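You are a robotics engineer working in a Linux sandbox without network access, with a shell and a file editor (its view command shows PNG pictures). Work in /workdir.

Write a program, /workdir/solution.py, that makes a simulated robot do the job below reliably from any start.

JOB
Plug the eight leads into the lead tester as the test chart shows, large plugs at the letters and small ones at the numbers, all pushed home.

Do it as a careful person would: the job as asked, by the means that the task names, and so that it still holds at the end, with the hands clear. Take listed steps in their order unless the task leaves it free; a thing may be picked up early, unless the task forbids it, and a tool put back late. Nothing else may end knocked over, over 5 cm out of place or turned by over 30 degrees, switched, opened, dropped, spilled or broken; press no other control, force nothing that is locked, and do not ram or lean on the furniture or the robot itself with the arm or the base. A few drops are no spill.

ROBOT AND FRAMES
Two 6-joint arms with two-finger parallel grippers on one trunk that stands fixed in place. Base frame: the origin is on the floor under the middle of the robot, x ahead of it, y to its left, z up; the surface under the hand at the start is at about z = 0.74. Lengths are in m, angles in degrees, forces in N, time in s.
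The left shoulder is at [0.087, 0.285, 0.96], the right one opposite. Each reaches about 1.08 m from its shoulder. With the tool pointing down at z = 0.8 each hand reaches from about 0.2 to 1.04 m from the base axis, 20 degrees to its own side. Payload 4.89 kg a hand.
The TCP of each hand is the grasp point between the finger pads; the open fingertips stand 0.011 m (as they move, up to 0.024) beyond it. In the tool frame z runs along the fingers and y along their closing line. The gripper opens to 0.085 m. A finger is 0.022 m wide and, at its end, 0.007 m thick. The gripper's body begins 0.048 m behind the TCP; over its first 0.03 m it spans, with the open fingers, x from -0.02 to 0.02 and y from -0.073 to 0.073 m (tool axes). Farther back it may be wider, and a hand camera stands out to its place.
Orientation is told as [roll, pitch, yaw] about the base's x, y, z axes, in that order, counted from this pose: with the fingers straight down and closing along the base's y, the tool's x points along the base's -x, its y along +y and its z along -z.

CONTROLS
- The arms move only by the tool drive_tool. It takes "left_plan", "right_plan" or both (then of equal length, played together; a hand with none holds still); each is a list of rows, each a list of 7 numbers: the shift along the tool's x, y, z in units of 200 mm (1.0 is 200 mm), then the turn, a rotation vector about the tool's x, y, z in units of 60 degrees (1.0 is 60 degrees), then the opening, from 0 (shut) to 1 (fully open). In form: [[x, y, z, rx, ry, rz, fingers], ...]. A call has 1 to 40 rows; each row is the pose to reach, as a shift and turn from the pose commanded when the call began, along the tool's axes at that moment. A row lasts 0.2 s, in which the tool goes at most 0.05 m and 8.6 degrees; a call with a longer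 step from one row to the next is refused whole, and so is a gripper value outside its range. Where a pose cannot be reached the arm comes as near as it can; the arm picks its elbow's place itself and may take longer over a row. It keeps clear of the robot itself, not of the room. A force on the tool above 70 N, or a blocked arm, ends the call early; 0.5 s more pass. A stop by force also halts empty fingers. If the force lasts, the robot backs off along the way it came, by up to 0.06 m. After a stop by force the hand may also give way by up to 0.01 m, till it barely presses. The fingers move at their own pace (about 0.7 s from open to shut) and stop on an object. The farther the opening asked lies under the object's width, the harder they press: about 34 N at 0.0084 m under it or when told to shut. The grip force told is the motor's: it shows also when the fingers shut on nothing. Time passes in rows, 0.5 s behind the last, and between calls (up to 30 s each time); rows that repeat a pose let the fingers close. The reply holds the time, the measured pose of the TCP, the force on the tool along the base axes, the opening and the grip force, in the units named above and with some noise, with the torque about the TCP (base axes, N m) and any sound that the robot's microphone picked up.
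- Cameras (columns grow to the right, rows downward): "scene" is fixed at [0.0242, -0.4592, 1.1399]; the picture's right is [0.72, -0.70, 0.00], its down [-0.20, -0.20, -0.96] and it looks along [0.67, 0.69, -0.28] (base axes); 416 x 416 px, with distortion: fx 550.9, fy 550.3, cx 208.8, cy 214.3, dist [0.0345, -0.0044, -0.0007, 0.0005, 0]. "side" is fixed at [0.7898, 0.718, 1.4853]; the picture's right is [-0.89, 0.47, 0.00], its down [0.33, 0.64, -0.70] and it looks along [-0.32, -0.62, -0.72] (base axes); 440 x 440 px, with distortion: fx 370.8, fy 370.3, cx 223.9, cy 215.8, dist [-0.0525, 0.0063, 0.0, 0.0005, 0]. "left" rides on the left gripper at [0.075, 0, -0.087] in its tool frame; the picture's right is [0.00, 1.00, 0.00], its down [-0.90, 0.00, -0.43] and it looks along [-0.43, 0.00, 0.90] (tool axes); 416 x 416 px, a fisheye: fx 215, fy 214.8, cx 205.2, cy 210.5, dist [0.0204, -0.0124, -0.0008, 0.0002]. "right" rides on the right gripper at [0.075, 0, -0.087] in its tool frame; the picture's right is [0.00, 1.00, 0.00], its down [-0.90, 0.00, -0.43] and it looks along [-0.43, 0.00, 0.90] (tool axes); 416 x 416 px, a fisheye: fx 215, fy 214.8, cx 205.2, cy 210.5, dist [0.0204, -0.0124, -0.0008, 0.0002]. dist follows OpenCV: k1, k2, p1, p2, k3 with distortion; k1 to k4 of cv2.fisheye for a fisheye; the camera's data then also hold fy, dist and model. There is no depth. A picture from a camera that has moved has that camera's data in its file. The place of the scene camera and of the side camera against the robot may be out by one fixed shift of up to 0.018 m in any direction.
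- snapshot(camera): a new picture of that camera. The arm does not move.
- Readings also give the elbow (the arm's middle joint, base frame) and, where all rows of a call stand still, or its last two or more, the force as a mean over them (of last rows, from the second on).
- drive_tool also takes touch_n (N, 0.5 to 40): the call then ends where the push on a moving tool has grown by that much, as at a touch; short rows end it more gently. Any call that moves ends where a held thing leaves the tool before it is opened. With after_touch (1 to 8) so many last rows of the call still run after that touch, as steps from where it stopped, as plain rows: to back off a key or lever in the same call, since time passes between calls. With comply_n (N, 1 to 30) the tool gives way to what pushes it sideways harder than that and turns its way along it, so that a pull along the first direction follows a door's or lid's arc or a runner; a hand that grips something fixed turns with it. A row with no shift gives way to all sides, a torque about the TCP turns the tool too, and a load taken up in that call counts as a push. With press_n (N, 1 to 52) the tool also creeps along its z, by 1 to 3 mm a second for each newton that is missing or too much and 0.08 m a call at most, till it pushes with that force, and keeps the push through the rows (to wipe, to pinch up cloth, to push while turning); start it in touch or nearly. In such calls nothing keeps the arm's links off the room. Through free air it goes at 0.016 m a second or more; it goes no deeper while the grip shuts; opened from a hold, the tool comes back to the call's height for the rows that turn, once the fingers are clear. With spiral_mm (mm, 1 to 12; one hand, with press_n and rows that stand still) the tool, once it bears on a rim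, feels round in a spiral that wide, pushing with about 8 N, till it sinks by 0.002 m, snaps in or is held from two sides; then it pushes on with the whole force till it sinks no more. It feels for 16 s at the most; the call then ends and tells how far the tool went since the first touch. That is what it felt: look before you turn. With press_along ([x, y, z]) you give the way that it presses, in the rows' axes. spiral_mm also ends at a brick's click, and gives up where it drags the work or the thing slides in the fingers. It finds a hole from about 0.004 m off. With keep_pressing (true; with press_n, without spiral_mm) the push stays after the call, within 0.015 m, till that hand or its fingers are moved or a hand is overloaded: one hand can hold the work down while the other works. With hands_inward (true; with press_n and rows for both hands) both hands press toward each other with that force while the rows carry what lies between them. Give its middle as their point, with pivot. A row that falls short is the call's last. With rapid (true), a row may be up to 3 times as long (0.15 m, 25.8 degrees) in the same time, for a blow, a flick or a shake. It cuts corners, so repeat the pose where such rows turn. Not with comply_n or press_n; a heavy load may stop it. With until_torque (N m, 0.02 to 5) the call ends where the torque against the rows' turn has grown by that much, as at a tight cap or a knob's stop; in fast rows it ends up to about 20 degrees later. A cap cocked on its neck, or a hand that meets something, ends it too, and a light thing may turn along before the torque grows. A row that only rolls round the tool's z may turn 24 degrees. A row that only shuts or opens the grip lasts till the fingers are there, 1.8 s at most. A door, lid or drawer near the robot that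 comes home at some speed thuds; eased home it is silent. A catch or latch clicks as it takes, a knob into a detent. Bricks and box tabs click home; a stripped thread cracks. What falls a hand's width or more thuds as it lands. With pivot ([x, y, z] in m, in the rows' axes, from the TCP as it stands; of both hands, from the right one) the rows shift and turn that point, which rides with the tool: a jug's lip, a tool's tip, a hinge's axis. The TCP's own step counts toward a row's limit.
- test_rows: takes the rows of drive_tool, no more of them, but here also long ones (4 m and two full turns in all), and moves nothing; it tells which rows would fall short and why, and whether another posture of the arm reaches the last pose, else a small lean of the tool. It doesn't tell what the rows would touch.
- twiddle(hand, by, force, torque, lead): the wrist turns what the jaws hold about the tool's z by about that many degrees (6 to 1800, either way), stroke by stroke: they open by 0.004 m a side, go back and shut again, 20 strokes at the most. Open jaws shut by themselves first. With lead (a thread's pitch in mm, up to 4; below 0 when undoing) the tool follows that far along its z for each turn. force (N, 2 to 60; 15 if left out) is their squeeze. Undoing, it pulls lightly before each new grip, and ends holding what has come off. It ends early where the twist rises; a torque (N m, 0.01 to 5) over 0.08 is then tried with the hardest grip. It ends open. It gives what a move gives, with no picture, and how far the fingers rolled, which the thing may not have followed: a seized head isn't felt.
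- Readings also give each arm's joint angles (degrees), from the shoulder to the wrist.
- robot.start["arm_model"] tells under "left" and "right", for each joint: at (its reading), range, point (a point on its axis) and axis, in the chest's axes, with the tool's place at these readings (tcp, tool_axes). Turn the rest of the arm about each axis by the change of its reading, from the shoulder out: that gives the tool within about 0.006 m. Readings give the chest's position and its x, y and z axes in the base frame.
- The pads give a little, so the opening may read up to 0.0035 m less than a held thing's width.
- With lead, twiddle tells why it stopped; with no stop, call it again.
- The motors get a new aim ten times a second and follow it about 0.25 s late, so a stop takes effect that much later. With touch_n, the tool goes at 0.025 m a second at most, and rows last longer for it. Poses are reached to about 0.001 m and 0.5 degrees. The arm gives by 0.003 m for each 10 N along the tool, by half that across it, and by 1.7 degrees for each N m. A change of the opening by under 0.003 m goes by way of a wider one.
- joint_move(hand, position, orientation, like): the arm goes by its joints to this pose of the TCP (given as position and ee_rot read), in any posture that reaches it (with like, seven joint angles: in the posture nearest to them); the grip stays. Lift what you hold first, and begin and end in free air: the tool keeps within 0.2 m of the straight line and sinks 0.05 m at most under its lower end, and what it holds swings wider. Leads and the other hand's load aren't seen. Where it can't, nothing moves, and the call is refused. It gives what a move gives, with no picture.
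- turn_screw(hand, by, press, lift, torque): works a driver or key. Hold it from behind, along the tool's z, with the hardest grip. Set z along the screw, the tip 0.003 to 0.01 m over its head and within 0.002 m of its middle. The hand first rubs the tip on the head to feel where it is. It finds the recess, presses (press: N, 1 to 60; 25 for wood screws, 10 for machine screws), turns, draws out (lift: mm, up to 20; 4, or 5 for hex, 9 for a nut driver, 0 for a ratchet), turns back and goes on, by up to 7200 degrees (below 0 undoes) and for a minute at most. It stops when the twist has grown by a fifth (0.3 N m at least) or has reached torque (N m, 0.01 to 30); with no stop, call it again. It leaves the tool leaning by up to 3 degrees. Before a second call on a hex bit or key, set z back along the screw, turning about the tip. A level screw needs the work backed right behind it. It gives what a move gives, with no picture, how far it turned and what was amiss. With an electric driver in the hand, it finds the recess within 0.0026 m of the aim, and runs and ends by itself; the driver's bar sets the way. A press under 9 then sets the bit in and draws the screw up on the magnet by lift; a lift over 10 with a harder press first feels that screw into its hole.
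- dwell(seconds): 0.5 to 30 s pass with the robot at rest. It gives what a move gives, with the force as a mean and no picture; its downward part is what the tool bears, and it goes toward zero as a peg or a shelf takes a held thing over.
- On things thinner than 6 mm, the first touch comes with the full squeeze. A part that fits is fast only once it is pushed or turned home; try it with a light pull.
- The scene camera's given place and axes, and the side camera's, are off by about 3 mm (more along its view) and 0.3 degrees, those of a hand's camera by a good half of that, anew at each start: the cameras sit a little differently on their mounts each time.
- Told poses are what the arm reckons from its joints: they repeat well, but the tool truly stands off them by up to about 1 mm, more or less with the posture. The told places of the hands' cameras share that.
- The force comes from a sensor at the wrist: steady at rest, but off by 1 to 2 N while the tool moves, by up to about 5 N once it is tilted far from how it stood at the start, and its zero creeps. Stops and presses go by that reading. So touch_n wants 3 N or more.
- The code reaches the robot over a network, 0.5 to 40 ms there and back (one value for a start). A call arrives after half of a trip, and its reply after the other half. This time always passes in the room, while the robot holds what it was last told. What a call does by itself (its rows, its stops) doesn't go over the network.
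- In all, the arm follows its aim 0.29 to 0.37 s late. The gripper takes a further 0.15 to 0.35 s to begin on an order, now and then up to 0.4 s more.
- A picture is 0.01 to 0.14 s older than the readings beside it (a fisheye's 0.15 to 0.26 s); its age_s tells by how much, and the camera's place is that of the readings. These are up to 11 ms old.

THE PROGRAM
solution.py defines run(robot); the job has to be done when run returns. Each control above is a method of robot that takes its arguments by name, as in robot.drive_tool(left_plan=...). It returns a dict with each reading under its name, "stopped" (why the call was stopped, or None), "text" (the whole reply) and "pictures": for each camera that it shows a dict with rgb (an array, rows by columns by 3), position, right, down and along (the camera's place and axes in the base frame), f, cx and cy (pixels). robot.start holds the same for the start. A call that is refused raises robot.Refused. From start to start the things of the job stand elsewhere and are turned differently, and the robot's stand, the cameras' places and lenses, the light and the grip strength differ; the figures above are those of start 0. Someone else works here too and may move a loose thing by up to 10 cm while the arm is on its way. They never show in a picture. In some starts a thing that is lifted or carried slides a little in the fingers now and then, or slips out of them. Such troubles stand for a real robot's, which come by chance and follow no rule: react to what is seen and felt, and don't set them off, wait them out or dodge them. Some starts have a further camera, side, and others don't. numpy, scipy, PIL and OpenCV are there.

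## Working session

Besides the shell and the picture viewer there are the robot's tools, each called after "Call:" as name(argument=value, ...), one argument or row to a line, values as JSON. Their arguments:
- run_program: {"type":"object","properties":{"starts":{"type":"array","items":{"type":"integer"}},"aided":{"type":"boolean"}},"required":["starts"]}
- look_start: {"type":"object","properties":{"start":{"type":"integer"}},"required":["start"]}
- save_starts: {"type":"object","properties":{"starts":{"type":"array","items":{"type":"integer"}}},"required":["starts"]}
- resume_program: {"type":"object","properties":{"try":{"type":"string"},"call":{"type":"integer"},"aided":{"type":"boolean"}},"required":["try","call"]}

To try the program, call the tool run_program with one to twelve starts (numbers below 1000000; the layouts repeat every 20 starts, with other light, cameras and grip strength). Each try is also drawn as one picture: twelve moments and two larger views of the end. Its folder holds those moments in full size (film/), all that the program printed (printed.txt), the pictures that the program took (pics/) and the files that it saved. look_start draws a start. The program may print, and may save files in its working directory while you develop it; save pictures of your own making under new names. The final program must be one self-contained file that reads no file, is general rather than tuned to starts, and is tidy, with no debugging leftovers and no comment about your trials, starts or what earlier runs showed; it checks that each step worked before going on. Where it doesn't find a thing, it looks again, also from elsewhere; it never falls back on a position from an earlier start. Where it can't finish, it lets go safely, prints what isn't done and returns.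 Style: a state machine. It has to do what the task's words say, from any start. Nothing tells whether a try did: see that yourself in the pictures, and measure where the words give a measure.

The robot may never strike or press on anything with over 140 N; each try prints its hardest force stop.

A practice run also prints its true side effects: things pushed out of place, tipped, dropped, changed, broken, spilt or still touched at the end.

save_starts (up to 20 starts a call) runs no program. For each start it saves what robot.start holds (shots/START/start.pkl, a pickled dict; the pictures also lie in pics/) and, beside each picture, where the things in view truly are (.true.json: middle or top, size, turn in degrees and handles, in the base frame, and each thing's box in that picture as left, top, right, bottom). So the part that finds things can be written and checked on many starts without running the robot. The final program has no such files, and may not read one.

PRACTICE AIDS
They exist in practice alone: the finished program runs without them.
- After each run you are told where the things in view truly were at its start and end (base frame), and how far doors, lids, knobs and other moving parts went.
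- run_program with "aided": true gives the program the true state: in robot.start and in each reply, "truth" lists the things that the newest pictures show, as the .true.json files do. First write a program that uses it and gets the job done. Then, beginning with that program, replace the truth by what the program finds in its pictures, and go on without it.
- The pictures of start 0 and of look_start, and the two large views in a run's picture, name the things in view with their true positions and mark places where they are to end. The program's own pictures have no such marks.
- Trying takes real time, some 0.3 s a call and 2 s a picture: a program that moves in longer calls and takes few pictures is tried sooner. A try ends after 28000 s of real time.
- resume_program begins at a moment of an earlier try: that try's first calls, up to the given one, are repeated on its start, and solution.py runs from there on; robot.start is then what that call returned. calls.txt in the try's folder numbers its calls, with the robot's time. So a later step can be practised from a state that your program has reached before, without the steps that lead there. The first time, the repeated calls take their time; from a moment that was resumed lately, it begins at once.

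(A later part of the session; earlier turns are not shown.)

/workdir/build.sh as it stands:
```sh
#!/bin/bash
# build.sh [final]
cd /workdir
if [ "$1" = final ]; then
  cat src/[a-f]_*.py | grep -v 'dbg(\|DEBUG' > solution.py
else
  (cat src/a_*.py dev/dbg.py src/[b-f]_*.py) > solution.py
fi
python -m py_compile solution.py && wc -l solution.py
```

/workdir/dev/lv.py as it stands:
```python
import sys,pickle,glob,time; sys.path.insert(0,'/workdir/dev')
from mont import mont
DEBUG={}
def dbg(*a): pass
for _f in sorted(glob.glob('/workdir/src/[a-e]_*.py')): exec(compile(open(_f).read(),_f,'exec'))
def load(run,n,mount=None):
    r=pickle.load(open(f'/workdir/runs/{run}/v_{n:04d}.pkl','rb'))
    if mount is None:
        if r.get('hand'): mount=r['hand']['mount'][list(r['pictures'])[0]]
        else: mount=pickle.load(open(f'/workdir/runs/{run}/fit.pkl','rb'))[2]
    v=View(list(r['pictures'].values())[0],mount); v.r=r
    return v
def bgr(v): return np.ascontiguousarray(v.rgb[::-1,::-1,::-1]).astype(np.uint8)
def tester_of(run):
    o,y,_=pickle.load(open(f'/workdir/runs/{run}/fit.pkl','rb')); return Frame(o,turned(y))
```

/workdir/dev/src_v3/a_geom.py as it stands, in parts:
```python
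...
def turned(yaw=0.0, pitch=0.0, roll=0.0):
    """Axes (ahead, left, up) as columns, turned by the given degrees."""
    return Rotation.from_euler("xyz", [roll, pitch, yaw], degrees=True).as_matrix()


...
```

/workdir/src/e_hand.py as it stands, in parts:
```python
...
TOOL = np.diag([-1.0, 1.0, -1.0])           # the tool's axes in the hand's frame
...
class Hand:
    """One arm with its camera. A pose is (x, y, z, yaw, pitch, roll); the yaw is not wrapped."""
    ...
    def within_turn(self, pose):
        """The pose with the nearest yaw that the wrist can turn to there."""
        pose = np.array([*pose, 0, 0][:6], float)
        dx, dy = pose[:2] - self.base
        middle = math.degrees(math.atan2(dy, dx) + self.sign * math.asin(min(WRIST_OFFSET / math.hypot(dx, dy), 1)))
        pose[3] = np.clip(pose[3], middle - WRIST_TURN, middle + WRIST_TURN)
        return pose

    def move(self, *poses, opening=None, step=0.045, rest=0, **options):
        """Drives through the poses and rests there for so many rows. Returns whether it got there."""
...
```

Call:
run_program(
  starts=[47,62,69,70,72,73],
)

```text
start 47: the program ran to its end; ended at 892 s after 411 calls; force stops 0; side effects: none; picture: runs/019_start47/film.png
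truly, at the start (base frame, m): red test lead middle [0.508, 0.378, 0.743]; red lead large plug middle [0.605, 0.41, 0.747], turned -78.0 degrees; red lead small plug middle [0.563, 0.371, 0.746], turned -78.0 degrees; orange test lead middle [0.431, -0.069, 0.743]; orange lead large plug middle [0.53, -0.091, 0.747], turned -109.0 degrees; orange lead small plug middle [0.474, -0.103, 0.746], turned -109.0 degrees; yellow test lead middle [0.463, 0.21, 0.744]; yellow lead large plug middle [0.558, 0.17, 0.747], turned -120.0 degrees; yellow lead small plug middle [0.5, 0.169, 0.746], turned -117.0 degrees; green test lead middle [0.509, -0.011, 0.743]; green lead large plug middle [0.582, 0.06, 0.747], turned -52.0 degrees; green lead small plug middle [0.562, 0.006, 0.746], turned -52.0 degrees; blue test lead middle [0.322, 0.36, 0.743]; blue lead large plug middle [0.424, 0.37, 0.747], turned -91.0 degrees; blue lead small plug middle [0.375, 0.341, 0.746], turned -91.0 degrees; purple test lead middle [0.447, 0.095, 0.743]
truly, at the end (base frame, m): red test lead middle [0.584, 0.191, 0.777]; red lead large plug middle [0.62, 0.162, 0.761], turned -89.0 degrees; red lead small plug middle [0.653, 0.239, 0.808], turned -88.0 degrees; orange test lead middle [0.582, 0.112, 0.784]; orange lead large plug middle [0.622, 0.049, 0.761], turned -90.0 degrees; orange lead small plug middle [0.655, 0.125, 0.807], turned -88.0 degrees; yellow test lead middle [0.566, 0.183, 0.788]; yellow lead large plug middle [0.618, 0.239, 0.761], turned -90.0 degrees; yellow lead small plug middle [0.655, 0.163, 0.807], turned -89.0 degrees; green test lead middle [0.574, 0.029, 0.779]; green lead large plug middle [0.623, -0.027, 0.761], turned -89.0 degrees; green lead small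 plug middle [0.657, 0.049, 0.808], turned -89.0 degrees; blue test lead middle [0.587, 0.187, 0.777]; blue lead large plug middle [0.619, 0.201, 0.761], turned -90.0 degrees; blue lead small plug middle [0.654, 0.201, 0.807], turned -87.0 degrees; purple test lead middle [0.571, 0.013, 0.785]
16 
Gl l -52 -45 7 | 37 1 -1 0.99 w 0.0201  lane -8 0.155 c1.7 -> -187 -136 [ 1.3 -0.3 0.9 snap ] 
Ul l -86 10 8 | 4 0 -3 0.97 w 0.0201  lane 8 0.2 c0.5 -> -225 -66 [ 0.7 0.1 -0.1 snap ] 
Yl l -75 66 7 | -31 0 -4 0.97 w 0.0201  lane 24 0.2 c4.4 -> -207 38 [ 1.8 -0.0 0.7 snap ] 
Kl l -106 131 8 | 67 -1 -1 0.97 w 0.0201  lane 0 0.2 c0.6 -> -230 -3 [ -0.8 -0.1 0.6 snap ] 
Rl l -22 305 8 | 11 0 -2 0.97 w 0.0201  lane -40 0.2 c0.8 -> -205 160 [ 1.2 -0.1 0.9 snap ] 
Ol l -108 -195 7 | -19 1 -4 0.96 w 0.0201  lane 48 0.2 c1.4 -> -158 -211 [ 1.3 -0.1 1.1 snap ] 
Bl l -203 269 7 | -1 1 -3 0.97 w 0.0201  lane -64 0.2 c0.9 -> -155 257 [ 1.5 -0.1 -0.1 snap ] 
Pl l -190 -270 8 | -5 0 -6 0.95 w 0.0201  lane 40 0.2 c1.0 -> -177 -231 [ 0.3 -0.0 0.4 snap ] 
Ps l -164 -217 7 | -82 -2 -5 0.97 w 0.0149  [ 0.6 -0.0 0.6 snap ] 
Bs l -145 267 7 | 150 1 2 0.99 w 0.0152  [ -0.1 -0.2 -0.1 snap ] 
Os l -136 -183 6 | -69 -1 -4 0.98 w 0.0149  [ 1.2 -0.1 0.2 snap ] 
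Rs r -197 181 7 | 179 8 0 0.99 blocked 0 comb 0.045 
Rs l -234 179 7 | 165 2 1 0.99 w 0.0149  [ -1.3 -0.0 -0.7 snap ] 
Ks l -206 56 6 | 97 -3 0 0.99 w 0.0149  [ -0.0 0.1 0.4 snap ] 
Ys l -172 93 6 | -98 0 -1 0.99 w 0.0152  [ 1.6 -0.5 0.1 snap ] 
Us l -217 -65 6 | -119 -2 1 0.99 w 0.0149  [ -0.4 -0.1 0.0 snap ] 
Gs l -201 -155 6 | -109 -2 0 0.99 w 0.0149  [ 0.8 -0.0 1.1 snap ] 
All plugs are home.

start 62: the program ran to its end; ended at 1075 s after 491 calls; force stops 0; side effects: none; picture: runs/019_start62/film.png
truly, at the start (base frame, m): red test lead middle [0.519, 0.209, 0.743]; red lead large plug middle [0.617, 0.238, 0.747], turned -80.0 degrees; red lead small plug middle [0.574, 0.2, 0.746], turned -80.0 degrees; orange test lead middle [0.522, -0.261, 0.744]; orange lead large plug middle [0.588, -0.247, 0.747], turned -52.0 degrees; orange lead small plug middle [0.567, -0.301, 0.746], turned -52.0 degrees; yellow test lead middle [0.432, 0.059, 0.743]; yellow lead large plug middle [0.533, 0.041, 0.747], turned -107.0 degrees; yellow lead small plug middle [0.477, 0.026, 0.746], turned -107.0 degrees; green test lead middle [0.431, -0.116, 0.743]; green lead large plug middle [0.531, -0.138, 0.747], turned -109.0 degrees; green lead small plug middle [0.475, -0.151, 0.746], turned -109.0 degrees; blue test lead middle [0.423, 0.316, 0.743]; blue lead large plug middle [0.524, 0.298, 0.747], turned -107.0 degrees; blue lead small plug middle [0.468, 0.283, 0.746], turned -107.0 degrees; purple test lead middle [0.407, -0.03, 0.743]
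truly, at the end (base frame, m): red test lead middle [0.529, 0.067, 0.781]; red lead large plug middle [0.577, 0.009, 0.761], turned -87.0 degrees; red lead small plug middle [0.605, 0.087, 0.807], turned -85.0 degrees; orange test lead middle [0.545, -0.046, 0.769]; orange lead large plug middle [0.587, -0.105, 0.761], turned -86.0 degrees; orange lead small plug middle [0.615, -0.027, 0.808], turned -85.0 degrees; yellow test lead middle [0.522, 0.024, 0.787]; yellow lead large plug middle [0.571, 0.084, 0.761], turned -84.0 degrees; yellow lead small plug middle [0.612, 0.011, 0.807], turned -84.0 degrees; green test lead middle [0.549, -0.119, 0.774]; green lead large plug middle [0.593, -0.18, 0.761], turned -89.0 degrees; green lead small plug middle [0.622, -0.102, 0.807], turned -85.0 degrees; blue test lead middle [0.541, 0.033, 0.778]; blue lead large plug middle [0.574, 0.047, 0.761], turned -87.0 degrees; blue lead small plug middle [0.609, 0.049, 0.807], turned -83.0 degrees; purple test lead middle [0.54, -0.145, 0.777]
16 
Gl r -71 -84 7 | -24 0 -3 0.95 w 0.02  lane -8 0.2 c1.4 -> -231 -129 [ 0.3 0.1 0.8 snap ] 
Ul r -88 6 8 | -23 1 -3 0.95 w 0.02  lane 0 0.17 c0.1 -> -200 -41 [ 1.1 0.3 0.9 snap ] 
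Kl r -27 206 7 | 6 -1 -2 0.97 w 0.02  lane -8 0.2 c1.7 -> -231 23 [ 1.4 0.7 0.5 snap ] 
Yl r -54 94 7 | -21 0 -3 0.96 w 0.02  lane -16 0.185 c0.2 -> -215 158 [ 2.1 0.6 0.3 snap ] 
Pl r -141 -195 8 | -9 0 -2 0.96 w 0.02  lane 32 0.17 c0.1 -> -168 -196 [ 1.5 0.7 0.6 snap ] 
Rl l 48 282 8 | 5 0 -2 0.97 w 0.02  lane -16 0.2 c0.5 -> -230 86 [ 1.8 -0.2 1.0 snap ] 
Ol r -25 -197 7 | 33 0 0 0.98 w 0.02  lane 0 0.2 c1.7 -> -230 -79 [ 0.9 0.2 -0.1 snap ] 
Bl l -40 350 7 | -21 0 -1 0.98 w 0.02  lane -64 0.2 c1.1 -> -155 257 [ 1.1 -0.3 0.8 snap ] 
Bs l -148 268 6 | 150 -1 -1 0.99 w 0.0152  [ 0.8 -0.1 0.9 snap ] 
Os unfound 7 
Os unfound 5 
Rs l -224 91 6 | -143 -1 1 0.99 w 0.0148  [ 2.3 1.2 1.0 snap ] 
Ps l -163 -191 7 | -77 -2 -5 0.96 w 0.0152  [ 1.1 -0.5 0.6 snap ] 
Ys l -213 161 6 | -135 -1 0 0.99 w 0.0152  [ 1.5 -0.4 1.1 snap ] 
Ks l -235 20 6 | -136 -2 0 0.98 w 0.0152  [ 1.7 0.1 0.4 snap ] 
Us l -187 -44 10 | -99 -2 -39 0.66 doubt comb 0.03 lost 0.0126 
Us r -179 -24 6 | -106 -3 0 0.92 blocked 7 comb 0.03 lost 0.0115 
Us r -175 13 6 | -112 -10 -26 0.64 doubt comb 0.03 
Gs l -216 -35 7 | -163 -1 2 0.98 w 0.0152  [ 2.0 0.7 1.6 snap ] 
Os l -191 45 7 | -120 -1 1 0.99 w 0.0148  [ 2.5 0.8 0.2 snap ] 
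Us l -181 -3 7 | -119 -2 0 0.99 w 0.0148  [ 1.5 0.7 0.4 snap ] 
All plugs are home.

start 69: the program ran to its end; ended at 871 s after 409 calls; force stops 0; side effects: none; picture: runs/019_start69/film.png
truly, at the start (base frame, m): red test lead middle [0.37, 0.241, 0.743]; red lead large plug middle [0.468, 0.21, 0.747], turned -121.0 degrees; red lead small plug middle [0.411, 0.21, 0.746], turned -121.0 degrees; orange test lead middle [0.273, -0.133, 0.743]; orange lead large plug middle [0.367, -0.174, 0.747], turned -120.0 degrees; orange lead small plug middle [0.309, -0.175, 0.746], turned -120.0 degrees; yellow test lead middle [0.33, 0.099, 0.743]; yellow lead large plug middle [0.431, 0.082, 0.747], turned -106.0 degrees; yellow lead small plug middle [0.375, 0.067, 0.746], turned -106.0 degrees; green test lead middle [0.382, -0.145, 0.743]; green lead large plug middle [0.473, -0.133, 0.747], turned -72.0 degrees; green lead small plug middle [0.436, -0.176, 0.746], turned -72.0 degrees; blue test lead middle [0.296, 0.283, 0.743]; blue lead large plug middle [0.395, 0.31, 0.747], turned -81.0 degrees; blue lead small plug middle [0.351, 0.273, 0.746], turned -81.0 degrees; purple test lead middle [0.356, 0.008, 0.743]
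truly, at the end (base frame, m): red test lead middle [0.498, 0.103, 0.788]; red lead large plug middle [0.526, 0.062, 0.761], turned -95.0 degrees; red lead small plug middle [0.568, 0.135, 0.807], turned -95.0 degrees; orange test lead middle [0.472, 0.009, 0.782]; orange lead large plug middle [0.517, -0.051, 0.761], turned -96.0 degrees; orange lead small plug middle [0.558, 0.021, 0.807], turned -95.0 degrees; yellow test lead middle [0.501, 0.098, 0.78]; yellow lead large plug middle [0.532, 0.138, 0.761], turned -95.0 degrees; yellow lead small plug middle [0.561, 0.059, 0.807], turned -95.0 degrees; green test lead middle [0.473, -0.059, 0.774]; green lead large plug middle [0.51, -0.126, 0.761], turned -97.0 degrees; green lead small plug middle [0.551, -0.055, 0.807], turned -93.0 degrees; blue test lead middle [0.502, 0.111, 0.776]; blue lead large plug middle [0.529, 0.1, 0.761], turned -96.0 degrees; blue lead small plug middle [0.564, 0.097, 0.808], turned -94.0 degrees; purple test lead middle [0.463, -0.08, 0.776]
16 
Rl l -84 200 8 | -26 0 -1 0.99 w 0.0201  lane -48 0.2 c2.5 -> -191 181 [ 0.8 -0.4 0.8 snap ] 
Bl l -166 292 7 | 14 1 -2 0.97 w 0.0201  lane -64 0.2 c1.1 -> -155 257 [ 1.6 -0.7 -0.2 snap ] 
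Yl l -110 68 7 | -11 -1 -2 0.98 w 0.0201  lane -40 0.2 c2.0 -> -205 236 [ 1.0 -0.2 1.4 snap ] 
Ul l -75 -6 8 | -3 0 -4 0.96 w 0.0201  lane 8 0.155 c0.0 -> -181 -60 [ 1.0 -0.4 0.4 snap ] 
Ol l -151 -193 9 | -25 -1 -5 0.98 w 0.0201  lane 16 0.2 c0.1 -> -218 -129 [ 0.9 -0.6 0.6 snap ] 
Gl l -48 -142 8 | 23 1 -4 0.95 w 0.0201  lane 40 0.155 c0.1 -> -142 -240 [ 2.4 -0.4 0.4 snap ] 
Pl r -46 -313 8 | -12 -1 -3 0.95 w 0.0201  lane 24 0.2 c1.0 -> -207 -190 [ 0.7 -0.7 0.5 snap ] 
Kl r -144 139 7 | -7 -1 -2 0.96 w 0.0201  lane -8 0.2 c0.0 -> -231 23 [ 0.5 -0.1 0.3 snap ] 
Ks l -228 35 5 | -137 -4 0 0.98 w 0.0152  [ 0.9 -0.5 -0.1 snap ] 
Ps l -192 -186 6 | -96 -2 -1 0.98 w 0.0148  [ 1.0 0.1 1.4 snap ] 
Gs l -147 -209 6 | -47 -2 -5 0.97 w 0.0148  [ 1.1 -0.2 0.7 snap ] 
Os l -219 -116 6 | -113 0 1 0.99 w 0.0148  [ -0.3 -0.3 0.3 snap ] 
Us l -188 -63 6 | -106 -1 2 0.99 w 0.0152  [ 1.4 -0.2 0.1 snap ] 
Ys r -200 247 6 | 179 3 0 0.98 blocked -2 comb 0.03 
Ys l -238 245 6 | 169 0 4 0.98 w 0.0152  [ 3.1 -1.1 1.3 snap ] 
Bs l -151 268 6 | 154 0 0 0.99 w 0.0152  [ -0.1 -0.1 0.4 snap ] 
Rs l -190 190 6 | 156 0 2 0.99 w 0.0152  [ 0.3 -0.5 0.7 snap ] 
All plugs are home.

start 70: the program ran to its end; ended at 814 s after 379 calls; force stops 0; side effects: none; picture: runs/019_start70/film.png
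truly, at the start (base frame, m): red test lead middle [0.258, 0.218, 0.743]; red lead large plug middle [0.346, 0.271, 0.747], turned -65.0 degrees; red lead small plug middle [0.314, 0.223, 0.746], turned -65.0 degrees; orange test lead middle [0.367, -0.101, 0.743]; orange lead large plug middle [0.466, -0.126, 0.747], turned -112.0 degrees; orange lead small plug middle [0.41, -0.135, 0.746], turned -112.0 degrees; yellow test lead middle [0.299, 0.102, 0.745]; yellow lead large plug middle [0.401, 0.11, 0.747], turned -99.0 degrees; yellow lead small plug middle [0.348, 0.088, 0.746], turned -99.0 degrees; green test lead middle [0.289, -0.043, 0.743]; green lead large plug middle [0.392, -0.043, 0.747], turned -96.0 degrees; green lead small plug middle [0.34, -0.067, 0.746], turned -96.0 degrees; blue test lead middle [0.406, 0.242, 0.743]; blue lead large plug middle [0.498, 0.287, 0.747], turned -70.0 degrees; blue lead small plug middle [0.462, 0.242, 0.746], turned -70.0 degrees; purple test lead middle [0.259, 0.073, 0.744]
truly, at the end (base frame, m): red test lead middle [0.501, 0.22, 0.779]; red lead large plug middle [0.532, 0.151, 0.761], turned -100.0 degrees; red lead small plug middle [0.578, 0.221, 0.808], turned -99.0 degrees; orange test lead middle [0.487, 0.108, 0.782]; orange lead large plug middle [0.515, 0.039, 0.761], turned -100.0 degrees; orange lead small plug middle [0.561, 0.108, 0.807], turned -99.0 degrees; yellow test lead middle [0.486, 0.169, 0.789]; yellow lead large plug middle [0.543, 0.226, 0.761], turned -98.0 degrees; yellow lead small plug middle [0.567, 0.146, 0.807], turned -98.0 degrees; green test lead middle [0.473, 0.032, 0.778]; green lead large plug middle [0.504, -0.036, 0.761], turned -100.0 degrees; green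 lead small plug middle [0.55, 0.033, 0.807], turned -99.0 degrees; blue test lead middle [0.483, 0.189, 0.796]; blue lead large plug middle [0.538, 0.189, 0.761], turned -100.0 degrees; blue lead small plug middle [0.572, 0.184, 0.808], turned -98.0 degrees; purple test lead middle [0.459, 0.014, 0.779]
16 
Bl l -68 186 7 | 28 0 0 0.98 w 0.02  lane -8 0.155 c1.9 -> -187 92 [ 0.9 0.1 1.0 snap ] 
Rl l -215 148 7 | 34 0 -1 0.98 w 0.02  lane -32 0.2 c0.9 -> -216 136 [ 1.1 -0.3 1.0 snap ] 
Kl l -205 41 7 | 4 -1 -2 0.97 w 0.02  lane -8 0.2 c1.1 -> -231 23 [ 0.5 0.6 0.6 snap ] 
Yl l -136 -3 7 | 0 0 -1 0.98 w 0.02  lane 32 0.155 c3.8 -> -155 40 [ 1.2 -0.0 1.4 snap ] 
Ul l -162 -10 7 | -107 -2 -1 0.99 w 0.02  lane 16 0.17 c0.1 -> -189 -82 [ 1.0 0.6 0.7 snap ] 
Gl l -123 -156 7 | 3 -1 -2 0.96 w 0.02  lane 8 0.2 c0.7 -> -225 -180 [ 1.4 0.1 1.3 snap ] 
Ol l -37 -227 8 | -13 0 -3 0.95 w 0.02  lane 16 0.2 c1.1 -> -218 -129 [ 1.6 0.3 0.1 snap ] 
Pl l -33 -363 7 | -27 -1 -4 0.95 w 0.02  lane 48 0.2 c0.9 -> -158 -249 [ 1.9 0.0 1.2 snap ] 
Ps l -131 -219 6 | -69 -2 -2 0.98 w 0.0147  [ 2.2 0.5 0.6 snap ] 
Os l -193 -126 8 | -101 12 0 0.99 w 0.0152 0.0147 [ 1.5 -0.2 1.2 snap ] 
Gs l -199 -179 5 | -110 -2 0 0.99 w 0.0152 0.0147 [ 1.1 -0.2 0.0 snap ] 
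Us l -187 -78 4 | -87 -2 -1 0.99 w 0.0152  [ 2.1 0.3 1.3 snap ] 
Ys l -98 37 7 | -45 7 -4 0.95 w 0.0152  [ 1.9 -0.1 0.4 snap ] 
Ks l -213 33 5 | -132 -4 -1 0.99 w 0.0147  [ 1.3 0.1 0.6 snap ] 
Rs l -214 137 5 | -163 0 1 0.98 w 0.0147  [ 0.9 0.2 0.9 snap ] 
Bs l -188 83 6 | -106 -2 0 0.99 w 0.0147  [ 1.1 -0.3 0.7 snap ] 
All plugs are home.

start 72: the program ran to its end; ended at 958 s after 525 calls; force stops 0; side effects: none; picture: runs/019_start72/film.png
truly, at the start (base frame, m): red test lead middle [0.342, 0.305, 0.743]; red lead large plug middle [0.439, 0.336, 0.747], turned -78.0 degrees; red lead small plug middle [0.397, 0.297, 0.746], turned -78.0 degrees; orange test lead middle [0.41, -0.126, 0.743]; orange lead large plug middle [0.507, -0.094, 0.747], turned -77.0 degrees; orange lead small plug middle [0.465, -0.134, 0.746], turned -78.0 degrees; yellow test lead middle [0.278, 0.151, 0.743]; yellow lead large plug middle [0.38, 0.146, 0.747], turned -100.0 degrees; yellow lead small plug middle [0.327, 0.124, 0.746], turned -100.0 degrees; green test lead middle [0.289, 0.011, 0.743]; green lead large plug middle [0.389, -0.011, 0.747], turned -108.0 degrees; green lead small plug middle [0.333, -0.024, 0.746], turned -108.0 degrees; blue test lead middle [0.284, 0.398, 0.743]; blue lead large plug middle [0.387, 0.394, 0.747], turned -99.0 degrees; blue lead small plug middle [0.334, 0.371, 0.746], turned -99.0 degrees; purple test lead middle [0.314, 0.092, 0.743]
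truly, at the end (base frame, m): red test lead middle [0.427, 0.206, 0.776]; red lead large plug middle [0.485, 0.158, 0.761], turned -71.0 degrees; red lead small plug middle [0.492, 0.242, 0.807], turned -71.0 degrees; orange test lead middle [0.459, 0.079, 0.795]; orange lead large plug middle [0.524, 0.051, 0.761], turned -72.0 degrees; orange lead small plug middle [0.531, 0.134, 0.808], turned -70.0 degrees; yellow test lead middle [0.361, 0.279, 0.746]; yellow lead large plug middle [0.46, 0.23, 0.761], turned -72.0 degrees; yellow lead small plug middle [0.252, 0.295, 0.746], turned 101.0 degrees; green test lead middle [0.486, 0.02, 0.776]; green lead large plug middle [0.55, -0.021, 0.761], turned -71.0 degrees; green lead small plug middle [0.557, 0.062, 0.807], turned -70.0 degrees; blue test lead middle [0.423, 0.188, 0.801]; blue lead large plug middle [0.473, 0.194, 0.761], turned -70.0 degrees; blue lead small plug middle [0.506, 0.205, 0.807], turned -70.0 degrees; purple test lead middle [0.487, 0.0, 0.783]
16 
Yl l -116 81 7 | -29 0 -1 0.98 w 0.02  lane -48 0.2 c1.1 -> -191 257 [ 2.1 0.2 0.3 snap ] 
Gl l -161 -69 7 | -38 -2 -1 0.98 w 0.02  lane -8 0.2 c1.2 -> -231 -129 [ 1.1 0.0 -0.7 snap ] 
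Ul l -106 5 8 | -34 -2 -1 0.97 w 0.02  lane -8 0.155 c0.1 -> -187 -22 [ 1.3 0.7 0.9 snap ] 
Ol l -78 -188 7 | -6 -1 0 0.97 w 0.0204 0.02 lane 40 0.185 c0.6 -> -165 -184 [ 0.4 0.3 0.1 snap ] 
Pl l -126 -295 8 | -41 -1 -2 0.96 w 0.02  lane 48 0.2 c0.5 -> -158 -249 [ 0.9 0.5 0.4 snap ] 
Kl l -138 154 7 | -34 -2 0 0.97 w 0.02  lane -16 0.2 c0.1 -> -230 48 [ 1.8 0.3 0.0 snap ] 
Rl l 4 241 7 | -9 -1 0 0.98 w 0.02  lane -32 0.2 c0.2 -> -216 136 [ 1.2 0.8 0.6 snap ] 
Bl l -26 312 7 | -28 -1 -1 0.97 w 0.02  lane -48 0.185 c1.1 -> -181 208 [ 1.5 0.7 0.2 snap ] 
Bs l -187 213 5 | -175 -1 -1 0.99 w 0.0152  [ 3.6 0.2 0.2 snap ] 
Rs l -200 155 5 | -168 -1 -2 0.99 w 0.0152  [ 2.7 0.6 0.7 snap ] 
Ks l -223 55 6 | -142 -1 0 0.99 w 0.0152  [ 1.9 0.2 0.0 snap ] 
Ps l -137 -223 9 | -65 11 -2 0.97 w 0.0152  [ 1.6 0.0 1.5 snap ] 
Os l -153 -172 6 | -77 0 -2 0.98 w 0.0148  [ 1.9 0.2 0.9 snap ] 
Us l -189 -31 6 | -109 -3 0 0.99 w 0.0152  [ 2.3 0.3 0.7 snap ] 
Gs l -229 -119 6 | -136 -1 2 0.99 w 0.0152  [ 1.9 -0.2 -0.3 snap ] 
Ys r -186 267 2 | 171 -2 -1 0.99 blocked 139 comb lost 0.0244 
Ys r -188 269 -2 | 172 -5 0 0.99 blocked 130 comb lost 0.0236 
Ys r -188 268 -1 | 172 -2 0 0.99 blocked 168 comb lost 0.0236 
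Ys r -185 267 3 | 171 0 -4 0.99 blocked 171 comb lost 0.024 
Ys r -185 266 6 | 170 1 -2 0.99 blocked 177 comb lost 0.0236 
Ys r -185 266 7 | 171 1 -3 0.99 blocked 183 comb lost 0.0236 
Ys r -184 266 9 | 167 6 -3 0.98 blocked 194 comb lost 0.024 
Ys r -185 267 3 | 171 1 -2 0.99 blocked 202 comb lost 0.0244 
Ys r -186 268 2 | 170 -1 -3 0.99 blocked 205 comb lost 0.0236 
Not done: no plug is home in 3

start 73: the program ran to its end; ended at 844 s after 388 calls; force stops 0; side effects: none; picture: runs/019_start73/film.png
truly, at the start (base frame, m): red test lead middle [0.284, 0.228, 0.743]; red lead large plug middle [0.387, 0.223, 0.747], turned -99.0 degrees; red lead small plug middle [0.334, 0.202, 0.746], turned -99.0 degrees; orange test lead middle [0.376, -0.168, 0.743]; orange lead large plug middle [0.476, -0.193, 0.747], turned -112.0 degrees; orange lead small plug middle [0.419, -0.203, 0.746], turned -112.0 degrees; yellow test lead middle [0.248, 0.024, 0.743]; yellow lead large plug middle [0.35, 0.032, 0.747], turned -92.0 degrees; yellow lead small plug middle [0.3, 0.003, 0.746], turned -92.0 degrees; green test lead middle [0.273, -0.115, 0.743]; green lead large plug middle [0.375, -0.101, 0.747], turned -89.0 degrees; green lead small plug middle [0.326, -0.133, 0.746], turned -89.0 degrees; blue test lead middle [0.31, 0.283, 0.743]; blue lead large plug middle [0.41, 0.304, 0.747], turned -85.0 degrees; blue lead small plug middle [0.364, 0.269, 0.746], turned -85.0 degrees; purple test lead middle [0.305, -0.035, 0.743]
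truly, at the end (base frame, m): red test lead middle [0.418, 0.14, 0.772]; red lead large plug middle [0.468, 0.087, 0.761], turned -75.0 degrees; red lead small plug middle [0.481, 0.169, 0.808], turned -74.0 degrees; orange test lead middle [0.445, 0.028, 0.785]; orange lead large plug middle [0.5, -0.023, 0.761], turned -76.0 degrees; orange lead small plug middle [0.513, 0.06, 0.807], turned -74.0 degrees; yellow test lead middle [0.409, 0.094, 0.791]; yellow lead large plug middle [0.447, 0.159, 0.761], turned -73.0 degrees; yellow lead small plug middle [0.502, 0.096, 0.807], turned -73.0 degrees; green test lead middle [0.466, -0.047, 0.777]; green lead large plug middle [0.522, -0.096, 0.761], turned -75.0 degrees; green lead small plug middle [0.534, -0.013, 0.807], turned -74.0 degrees; blue test lead middle [0.412, 0.093, 0.798]; blue lead large plug middle [0.458, 0.123, 0.761], turned -75.0 degrees; blue lead small plug middle [0.491, 0.131, 0.808], turned -69.0 degrees; purple test lead middle [0.46, -0.07, 0.785]
16 
Kl l -110 116 8 | -17 -2 0 0.98 w 0.02  lane -40 0.2 c0.7 -> -205 122 [ 0.1 -0.8 1.2 snap ] 
Rl l -54 211 7 | -25 -1 -2 0.97 w 0.02  lane -56 0.2 c1.1 -> -174 201 [ 0.8 -0.5 1.0 snap ] 
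Yl l -142 38 7 | -18 -1 0 0.98 w 0.02  lane -24 0.2 c0.8 -> -225 188 [ -0.1 -0.8 0.8 snap ] 
Ul l -108 -47 8 | -26 0 -3 0.95 w 0.02  lane -8 0.185 c0.1 -> -217 -17 [ 0.3 -0.7 -0.3 snap ] 
Gl l -156 -97 8 | -15 0 -3 0.95 w 0.02  lane 24 0.2 c0.9 -> -207 -228 [ 0.2 -0.4 0.5 snap ] 
Ol l -84 -213 8 | -38 -1 -3 0.94 w 0.02  lane 16 0.2 c0.3 -> -218 -129 [ 0.0 -0.6 0.1 snap ] 
Bl l -9 282 7 | -11 0 -2 0.98 w 0.02  lane 0 0.2 c0.9 -> -230 73 [ -0.3 -0.6 -0.2 snap ] 
Pl r -177 -309 7 | -20 0 -3 0.95 w 0.02  lane 56 0.17 c0.7 -> -121 -239 [ 0.6 -0.5 1.1 snap ] 
Ps r -116 -222 6 | -56 0 -4 0.97 w 0.0148  [ 1.6 -0.6 0.3 snap ] 
Bs r -215 65 6 | -116 3 -1 0.99 w 0.0148  [ 1.3 -0.4 1.4 snap ] 
Os r -207 -123 6 | -109 0 -2 0.98 w 0.0148  [ 2.1 -0.3 1.6 snap ] 
Gs r -200 -205 6 | -102 -1 -2 0.98 w 0.0148  [ 2.2 -0.7 0.5 snap ] 
Us r -211 -17 5 | -125 -1 -1 0.99 w 0.0148  [ 2.5 -0.4 0.4 snap ] 
Ys l -212 195 8 | -152 10 0 0.99 w 0.0151  [ -2.2 -0.6 -0.7 snap ] 
Rs l -163 213 6 | -201 -1 2 0.98 w 0.0148  [ 0.3 -0.6 1.0 snap ] 
Ks l -208 135 6 | -179 -4 2 0.97 w 0.0148  [ 1.0 -0.4 1.4 snap ] 
All plugs are home.
```

```bash
cd /workdir && grep -n "approach (2, 'small')" runs/019_start72/log.txt | head -2; awk '/approach \(2, .small.\)/{f=1} f{print; n++} n>45{exit}' runs/019_start72/log.txt | cut -c1-330; python - <<'E'
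import pickle
r=pickle.load(open('/workdir/runs/019_start72/'+sorted(__import__('os').listdir('/workdir/runs/019_start72'))[-10],'rb'))
print(r['last'])
E
```

```text
773:== approach (2, 'small')
817:== approach (2, 'small')
== approach (2, 'small')
  [359] t=782.7 (3s) l n=11  p=[0.5003, 0.6199, 1.2004] r=[-0.3, 0.2, -0.1] F=[0.7, 1.0, 0.0] w=0.0848  
== inspect (2, 'small')
  [360] t=787.1 (4s) r n=18  p=[0.2994, 0.0195, 0.9741] r=[0.4, 0.1, 143.8] F=[0.2, -0.2, -0.6] w=0.0852  
  [361] t=789.1 (2s) r n=9  p=[0.2415, 0.2034, 0.9087] r=[0.1, 0.1, -175.1] F=[-0.1, -0.2, -0.6] w=0.0852  
    TEXT True ['right hand out of reach, approached as far as the arm can: row 6 (row 6: the arm would meet the other arm; short by 0.032 m and 6.0 degrees)']
  [362] snap right
  [363] t=790.1 (1s) r n=6  p=[0.2414, 0.2033, 0.909] r=[0.1, 0.2, -175.1] F=[-0.1, -0.2, -0.6] w=0.0852  
    TEXT True ['right hand out of reach, approached as far as the arm can: row 1 (row 1: the arm would meet the other arm; short by 0.037 m and 2.0 degrees)']
  [364] snap right
    fit [0.2502 0.2962 0.7419] [191.  -2.  -1.] 0.988 [0.82 0.69 0.21]
== grasp (2, 'small')
  [365] t=791.8 (1s) r n=6  p=[0.2415, 0.2049, 0.9079] r=[0.1, 0.1, -174.6] F=[0.0, -0.2, -0.4] w=0.0224  
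    TEXT True ['right hand out of reach, approached as far as the arm can: row 1 (row 1: the arm would meet the other arm; short by 0.033 m and 2.0 degrees)']
== comb (2, 'small')
  [366] t=793.8 (2s) r n=1  p=[0.2416, 0.2048, 0.908] r=[0.1, 0.1, -174.6] F=[0.04, -0.18, -0.51] w=0.0244  
  [367] t=794.6 (1s) r n=1  p=[0.2416, 0.2048, 0.908] r=[0.1, 0.1, -174.6] F=[0.06, -0.15, -0.47] w=0.0244  
  [368] t=795.7 (1s) r n=6  p=[0.2505, 0.2313, 0.8795] r=[0.2, 0.1, -173.1] F=[0.3, -0.3, -0.3] w=0.0244  
    TEXT True ['right hand out of reach, approached as far as the arm can: row 2 (row 2: the arm would meet the other arm; short by 0.009 m and 0.0 degrees)']
  [369] t=796.6 (1s) r n=1  p=[0.2506, 0.2312, 0.8798] r=[0.1, 0.2, -173.2] F=[0.17, -0.27, -0.32] w=0.0244  
  [370] t=797.4 (1s) r n=5  p=[0.2506, 0.2312, 0.8797] r=[0.1, 0.2, -173.2] F=[0.0, -0.2, -0.1] w=0.0244  
    TEXT True ['right hand out of reach, approached as far as the arm can: row 1 (row 1: the arm would meet the other arm; short by 0.02 m and 1.0 degrees)']
  [371] t=798.3 (1s) r n=1  p=[0.2506, 0.2312, 0.8797] r=[0.1, 0.2, -173.2] F=[0.08, -0.25, -0.18] w=0.0244  
  [372] t=799.2 (1s) r n=5  p=[0.2506, 0.2312, 0.8797] r=[0.1, 0.2, -173.2] F=[0.1, -0.4, -0.2] w=0.0244  
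    TEXT True ['right hand out of reach, approached as far as the arm can: row 1 (row 1: the arm would meet the other arm; short by 0.023 m and 1.0 degrees)']
  [373] t=800.0 (1s) r n=1  p=[0.2506, 0.2312, 0.8797] r=[0.1, 0.2, -173.2] F=[0.07, -0.17, -0.27] w=0.0244  
  [374] t=800.9 (1s) r n=5  p=[0.2506, 0.2312, 0.8797] r=[0.1, 0.2, -173.2] F=[0.0, -0.3, -0.1] w=0.0244  
    TEXT True ['right hand out of reach, approached as far as the arm can: row 1 (row 1: the arm would meet the other arm; short by 0.021 m and 1.0 degrees)']
== let_go (2, 'small')
  [375] t=802.1 (1s) r n=1  p=[0.2506, 0.2312, 0.8797] r=[0.1, 0.2, -173.2] F=[0.0, -0.04, -0.16] w=0.0324  
  [376] t=803.0 (1s) r n=3  p=[0.2506, 0.2312, 0.8797] r=[0.1, 0.2, -173.2] F=[0.2, 0.1, -0.3] w=0.0324  
    TEXT True ['right hand out of reach, approached as far as the arm can: row 1 (row 1: the arm would meet the other arm; short by 0.02 m and 0.0 degrees)']
== choose (2, 'small')
== find_plug (2, 'small')
  [377] t=804.6 (2s) r n=19  p=[0.2506, 0.2312, 0.8797] r=[0.1, 0.2, -173.2] F=[0.1, 0.2, -0.3] w=0.0852  
    TEXT True ['right hand out of reach, approached as far as the arm can: row 1 (row 1: the arm would meet the other arm; short by 0.02 m and 0.0 degrees)']
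  [378] snap right
    spot [-283  193] large 0.73 0.8 [1.   0.99 0.99] None -112
    spot [-270  224] large 0.64 0.7 [0.99 0.99 0.98] None -115
    spot [-255  266] large 0.63 0.7 [1.02 1.02 1.02] None 73
    spot [-251  277] large 0.68 0.73 [1.03 1.03 1.03] None 72
    spot [-246  290] large 0.68 0.79 [1.02 1.03 1.03] None 70
    spot [-228  341] large 0.74 0.76 [0.63 0.59 0.54] None -114
    spot [-187  267] small 0.98 0.99 [0.86 0.72 0.16] 2 -189
== approach (2, 'small')
== inspect (2, 'small')
{'stopped': 'stopped in row 4 (left hand): the arm was blocked (arm near the other arm); the commanded pose is now the measured one', 't': 899.2, 'left_position': [0.5003, 0.6198, 1.2003], 'left_ee_rot': [-0.2, 0.1, -0.1], 'left_ft_force': [0.8, 1.2, -0.2], 'left_torque': [-0.15, 0.11, 0.01], 'left_width': 0.0848, 'left_gripper_force': 0.0, 'left_joint angles': [-40.5, -3.0, 0.0, 84.4, 81.2, 89.9, -40.7], 'left_elbow': [0.048, 0.4, 1.384], 'right_position': [0.2693, 0.2596, 0.9687], 'right_ee_rot': [-0.2, -0.1, 123.5], 'right_ft_force': [0.1, -0.3, -0.5], 'right_torque': [0.05, 0.0, -0.02], 'right_width': 0.0852, 'right_gripper_force': 0.1, 'right_joint angles': [62.0, 31.4, 0.0, 75.2, 106.9, 90.0, -61.5], 'right_elbow': [0.1582, -0.2209, 1.323], 'right hand out of reach, approached as far as the arm can': 'row 4 (row 4: the arm would meet the other arm; short by 0.007 m and 6.0 degrees)', "right joints allow a turn about the tool's z of": [0.0, -70.0], 'chest position': [-0.0001, -0.0001, 0.9598], 'chest axes': [[1.0, 0.0, 0.0], [0.0, 1.0, 0.0], [0.0, 0.0, 1.0]], 'stops so far': 3, 'stopped in row 4 (left hand)': 'the arm was blocked (arm near the other arm); the commanded pose is now the measured one'}
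```

```bash
cd /workdir && grep -n "TEXT" runs/019_start*/log.txt runs/018_start*/log.txt | grep -v start72 | cut -c1-300 | head -30; ls shots 2>/dev/null | head -30; cat dev/layouts.py
```

```text
0
1
10
11
12
13
14
15
16
17
18
19
2
3
4
5
6
7
8
9
from lv import *
import json
NAMES='red orange yellow green blue purple pink black'.split()
out={}
for s in range(20):
    th={}
    for f in glob.glob(f'/workdir/shots/{s}/pics/*.true.json'):
        for x in json.load(open(f))['things']: th[x['name']]=x
    st=pickle.load(open(f'/workdir/shots/{s}/start.pkl','rb'))
    t=spot_tester(View(st['pictures']['left'],np.zeros(6)))
    P={}
    for i,n in enumerate(NAMES):
        for k in FACE:
            x=th.get(f'{n} lead {k} plug')
            if x: P[i,k]=np.array([*x['centre'],x['yaw']+90,0,0])
    out[s]=((t.origin,t.yaw),P); print(s,len(P),end='; ')
print([ (k, v.get('size'), v.get('centre')) for k,v in th.items() if 'lead' not in k or 'tester' in k])
pickle.dump(out,open('/workdir/dev/layouts.pkl','wb'))
```

```bash
cd /workdir && cat dev/exp.sh; cat dev/e7.py | head -60; cat dev/resume.py; grep -l test_rows dev/*.py; python - <<'E'
import pickle,numpy as np
L=pickle.load(open('/workdir/dev/layouts.pkl','rb'))
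for s,((o,y),P) in L.items():
    a=np.array([p[:2] for p in P.values()])
    print(s,o[:2].round(3),round(y,1),'x',a[:,0].min().round(2),a[:,0].max().round(2),'y',a[:,1].min().round(2),a[:,1].max().round(2))
E
```

```text
#!/bin/bash
# exp.sh file : solution.py = library + experiment
cd /workdir; (cat src/a_*.py dev/dbg.py src/[b-e]_*.py; cat $1) > solution.py; python -m py_compile solution.py

def run(robot):
    robot = Logged(robot)
    L, R = Hand(robot, 'left'), Hand(robot, 'right')
    R.move([0.55, -0.6, 1.25, 0])
    th = {t['name']: t for t in robot.start['truth']}
    t = th['blue lead large plug']; c = np.array(t['centre']); y = t['yaw']+90
    print(c, y)
    a = turned(y)[:, 0]
    L.move([*(c+0.1*UP), y], [*(c+0.04*UP-0.002*a), y], opening=0.032)
    L.move([*(c+0.0195*UP-0.002*a), y], touch_n=6)
    L.move(opening=0)
    def tell(tag):
        L.move(rest=2)
        r = robot.snapshot(camera='left')
        s = [t for t in r['truth'] if t['name'] == 'blue lead small plug']
        if not s:
            s = [t for t in robot.snapshot(camera='scene')['truth'] if t['name'] == 'blue lead small plug']
        if not s: print(tag, 'unseen'); return
        s = s[0]; p = np.array(s['centre'])
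        print(tag, (lane.local(p)*1000).round().astype(int), round(wrap(s['yaw']+90-lane.yaw)), s['tilt'], end=' | ')
    lane = Frame([0.43, 0.17, TABLE], turned(-90))
    def P(s, h, l=0, dy=0): return [*lane.at(s, l, h+0.019), lane.yaw+dy]
    L.move([*L.aim[:2], TABLE+0.32, y], step=0.025)
    for name, path in [('line', [P(0.19, 0.04)]), ('arc', [P(0.08, 0.21), P(0.15, 0.13), P(0.19, 0.04)]), ('short', [P(0.10, 0.04)]), ('vert', [P(0.03, 0.04)]),
                       ('early', [P(0.02, 0.22), P(0.11, 0.14), P(0.14, 0.04)]), ('early2', [P(0.02, 0.22), P(0.11, 0.14), P(0.14, 0.04)])]:
        L.move(P(0, 0.30), step=0.03, rest=3); tell(name+' hang')
        L.move(P(0, 0.26), *path, step=0.02); tell('laid')
        e = L.aim.copy()
        d = -60 if name in ('line', 'short', 'early') else 60
        L.move([*e[:3], e[3]+d]); tell(f'turn{d}')
        L.move(e); print()
    L.move([*e[:2], TABLE+0.027, e[3]]); L.move(opening=0.032); L.move([*e[:2], 0.9, e[3]])
# resume.py RUN CALL [extra code file] : solution.py that goes on from that call of that run
import sys,pickle,glob,re,subprocess,numpy as np
run,call=sys.argv[1],int(sys.argv[2])
subprocess.run(['/workdir/build.sh'])
src=open('/workdir/solution.py').read()
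info={}; last=None; seated=[]; key=None
for l in open(f'/workdir/runs/{run}/log.txt'):
    m=re.match(r'\s+\[(\d+)\]',l)
    if m and int(m.group(1))>call: break
    if l.startswith('=='): key=eval(l[l.index('('):])
    if 'spiral_mm' in l and ' snap ' in l: seated.append(key)
    if m and 'snap ' in l and 't=' not in l:
        r=pickle.load(open(f'/workdir/runs/{run}/v_{int(m.group(1)):04d}.pkl','rb')); last=r['hand']; side=list(r['pictures'])[0]
        if last['white'] is not None: info[side]=(last['white'].tolist(),last['colours'].tolist())
        else: info.pop(side,None)
if 'right' not in info:
    exec(open('/workdir/dev/lv.py').read())
    v=load(run,11); w,c,_=read_chart(v,Frame(last['tester'][0],turned(last['tester'][1]))); info['right']=(w.tolist(),c.tolist())
sv=pickle.load(open(f'/workdir/runs/{run}/survey.pkl','rb'))
extra=open(sys.argv[3]).read() if len(sys.argv)>3 else ''
src=src[:src.index('def run(robot)')]+extra+f'''
def run(robot):
    robot.start.setdefault("arm_model", dict(left=dict(point=[[0.06,0.42,0]]), right=dict(point=[[0.06,-0.42,0]])))
    robot.start["chest position"]=np.zeros(3)
    robot = Logged(robot)
    job = Job(robot)
    job.tester=Frame({last['tester'][0].tolist()},turned({last['tester'][1]}))
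    job.sockets=dict(large=[2,5,0,7,1,4,6,3],small=[0,3,2,5,1,7,6,4])
    job.seated={seated}
    for h in job.hands:
        h.mount=np.array({ {k:v.tolist() for k,v in last['mount'].items()} }[h.side]); h.white,h.colours=map(np.array,{info}[h.side])
    job.hand=job.hands[{int(side=='right')}]
    job.ground=Ground(job.tester); job.kind='large'; job.lead=0
    job.ground.on_table+=[np.array(p) for p in {[p[:3].round(3).tolist() for p in sv[2].values()]}]
    job.ground.on_table+=[job.tester.at(-0.26,v) for v in (-0.25,0.25)]
    job.run(globals().get('first_state',lambda j:j.choose)(job))
'''
open('/workdir/solution.py','w').write(src); print(seated,side)
0 [0.655 0.189] -23.5 x 0.48 0.69 y -0.04 0.46
1 [ 0.63  -0.022] -12.0 x 0.49 0.68 y -0.2 0.3
2 [ 0.594 -0.048] 5.0 x 0.47 0.62 y -0.3 0.3
3 [0.543 0.04 ] 5.5 x 0.38 0.51 y -0.21 0.26
4 [0.565 0.251] -4.0 x 0.4 0.55 y -0.04 0.45
5 [0.642 0.169] 8.5 x 0.47 0.66 y -0.1 0.42
6 [0.667 0.148] -2.5 x 0.49 0.67 y -0.15 0.41
7 [0.632 0.105] 1.0 x 0.38 0.6 y -0.1 0.41
8 [0.549 0.004] -9.5 x 0.34 0.51 y -0.24 0.25
9 [0.533 0.005] -5.0 x 0.31 0.47 y -0.18 0.31
10 [0.536 0.092] -9.0 x 0.31 0.5 y -0.14 0.29
11 [0.613 0.1  ] 4.5 x 0.41 0.62 y -0.12 0.42
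12 [0.517 0.109] 20.0 x 0.33 0.51 y -0.13 0.39
13 [0.495 0.033] 16.5 x 0.3 0.48 y -0.2 0.3
14 [0.66  0.135] -8.5 x 0.43 0.57 y -0.07 0.44
15 [0.653 0.144] 16.0 x 0.45 0.66 y -0.15 0.37
16 [0.536 0.114] -3.5 x 0.3 0.51 y -0.1 0.41
17 [ 0.596 -0.003] 5.0 x 0.31 0.54 y -0.23 0.3
18 [0.694 0.092] -7.5 x 0.45 0.63 y -0.15 0.36
19 [0.606 0.071] 17.5 x 0.4 0.63 y -0.13 0.38
```

```bash
cd /workdir && cat > dev/e8.py <<'E'

def run(robot):
    L, R = Hand(robot, 'left'), Hand(robot, 'right')
    out = {}
    for hand, other in ((R, L), (L, R)):
        other.move([0.5, other.sign * 0.62, 1.2, 0])
        hand.move([0.5, 0, 1.05, 0])
        for yaw in (0, 90, 180, 225, -60, -120, -160):
            if abs(hand.within_turn([0.5, 0, 1.05, yaw])[3] - yaw) > 1:
                hand.move([0.5, 0, 1.05, yaw])
            hand.move([0.5, 0, 1.05, yaw])
            axes = turned(*hand.aim[3:]) @ TOOL
            for z in (0.765, 0.91, 1.10):
                for x in (0.20, 0.24, 0.28, 0.32, 0.36, 0.40):
                    ys = np.arange(-0.45, 0.46, 0.03) * -hand.sign
                    poses = [np.array([0.45, ys[0], z, hand.within_turn([0.45, ys[0], z, yaw])[3], 0, 0])] + [hand.within_turn([x, y, z, yaw]) for y in ys]
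                    rows = [[*((p[:3] - hand.aim[:3]) @ axes / 0.2), *(Rotation.from_matrix(axes.T @ turned(*p[3:]) @ TOOL).as_rotvec(degrees=True) / 60), 1] for p in poses]
                    try:
                        r = robot.test_rows(**{hand.side + '_plan': np.array(rows).tolist()})
                        out[hand.side, yaw, z, x] = (poses, r['text'])
                    except robot.Refused as e:
                        out[hand.side, yaw, z, x] = (poses, 'REFUSED ' + str(e))
        hand.move([0.5, 0, 1.05, 0])
    _pk.dump(out, open('reach.pkl', 'wb'))
    for k in list(out)[:3]: print(k, out[k][1][:700])
E
dev/exp.sh dev/e8.py
```

```text
(no output)
```

Call:
run_program(
  starts=[72],
)

```text
start 72: the program ran to its end; ended at 64 s after 279 calls; force stops 0; side effects: none; picture: runs/020_start72/film.png
truly, at the start (base frame, m): red test lead middle [0.342, 0.305, 0.743]; red lead large plug middle [0.439, 0.336, 0.747], turned -78.0 degrees; red lead small plug middle [0.397, 0.297, 0.746], turned -78.0 degrees; orange test lead middle [0.41, -0.126, 0.743]; orange lead large plug middle [0.507, -0.094, 0.747], turned -77.0 degrees; orange lead small plug middle [0.465, -0.134, 0.746], turned -78.0 degrees; yellow test lead middle [0.278, 0.151, 0.743]; yellow lead large plug middle [0.38, 0.146, 0.747], turned -100.0 degrees; yellow lead small plug middle [0.327, 0.124, 0.746], turned -100.0 degrees; green test lead middle [0.289, 0.011, 0.743]; green lead large plug middle [0.389, -0.011, 0.747], turned -108.0 degrees; green lead small plug middle [0.333, -0.024, 0.746], turned -108.0 degrees; blue test lead middle [0.284, 0.398, 0.743]; blue lead large plug middle [0.387, 0.394, 0.747], turned -99.0 degrees;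 blue lead small plug middle [0.334, 0.371, 0.746], turned -99.0 degrees; purple test lead middle [0.314, 0.092, 0.743]
truly, at the end (base frame, m): red test lead middle [0.342, 0.305, 0.743]; red lead large plug middle [0.439, 0.336, 0.747], turned -78.0 degrees; red lead small plug middle [0.397, 0.297, 0.746], turned -78.0 degrees; orange test lead middle [0.41, -0.126, 0.743]; orange lead large plug middle [0.507, -0.094, 0.747], turned -77.0 degrees; orange lead small plug middle [0.465, -0.134, 0.746], turned -78.0 degrees; yellow test lead middle [0.278, 0.151, 0.743]; yellow lead large plug middle [0.38, 0.146, 0.747], turned -100.0 degrees; yellow lead small plug middle [0.327, 0.124, 0.746], turned -100.0 degrees; green test lead middle [0.289, 0.011, 0.743]; green lead large plug middle [0.389, -0.011, 0.747], turned -108.0 degrees; green lead small plug middle [0.333, -0.024, 0.746], turned -108.0 degrees; blue test lead middle [0.284, 0.398, 0.743]; blue lead large plug middle [0.387, 0.394, 0.747], turned -99.0 degrees; blue lead small plug middle [0.334, 0.371, 0.746], turned -99.0 degrees; purple test lead middle [0.314, 0.092, 0.743]
('right', 0, 0.765, 0.2) right hand would fall short: row 2, 3, 4, 5, 6, 7, 8, 9, 10, 11, 12, 13, 14, 15, 16, 17, 18, 19, 20, 21, 22, 23, 24, 25, 26, 27, 28, 29, 30, 31, 32 (row 2: the arm would meet the robot's body; short by 0.133 m and 0.0 degrees; no clear posture reaches the last pose from here)
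('right', 0, 0.765, 0.24) right hand would fall short: row 2, 3, 4, 5, 6, 7, 8, 9, 10, 11, 12, 13, 14, 15, 16, 17, 18, 19, 20, 21, 22, 23, 24, 25, 26, 27, 28, 29, 30, 31, 32 (row 2: the arm would meet the robot's body; short by 0.093 m and 0.0 degrees; no clear posture reaches the last pose from here; it does with the tool turned by [21.0, 21.0, 0.0] degrees about the base axes)
('right', 0, 0.765, 0.28) right hand would fall short: row 2, 3, 4, 5, 6, 7, 8, 9, 10, 11, 12, 13, 14, 15, 16, 17, 18, 19, 20, 21, 22, 23, 24, 25, 26, 27, 28, 29, 30, 31, 32 (row 2: the arm would meet the robot's body; short by 0.053 m and 0.0 degrees; no clear posture reaches the last pose from here; it does with the tool turned by [21.0, 21.0, 0.0] degrees about the base axes)
```

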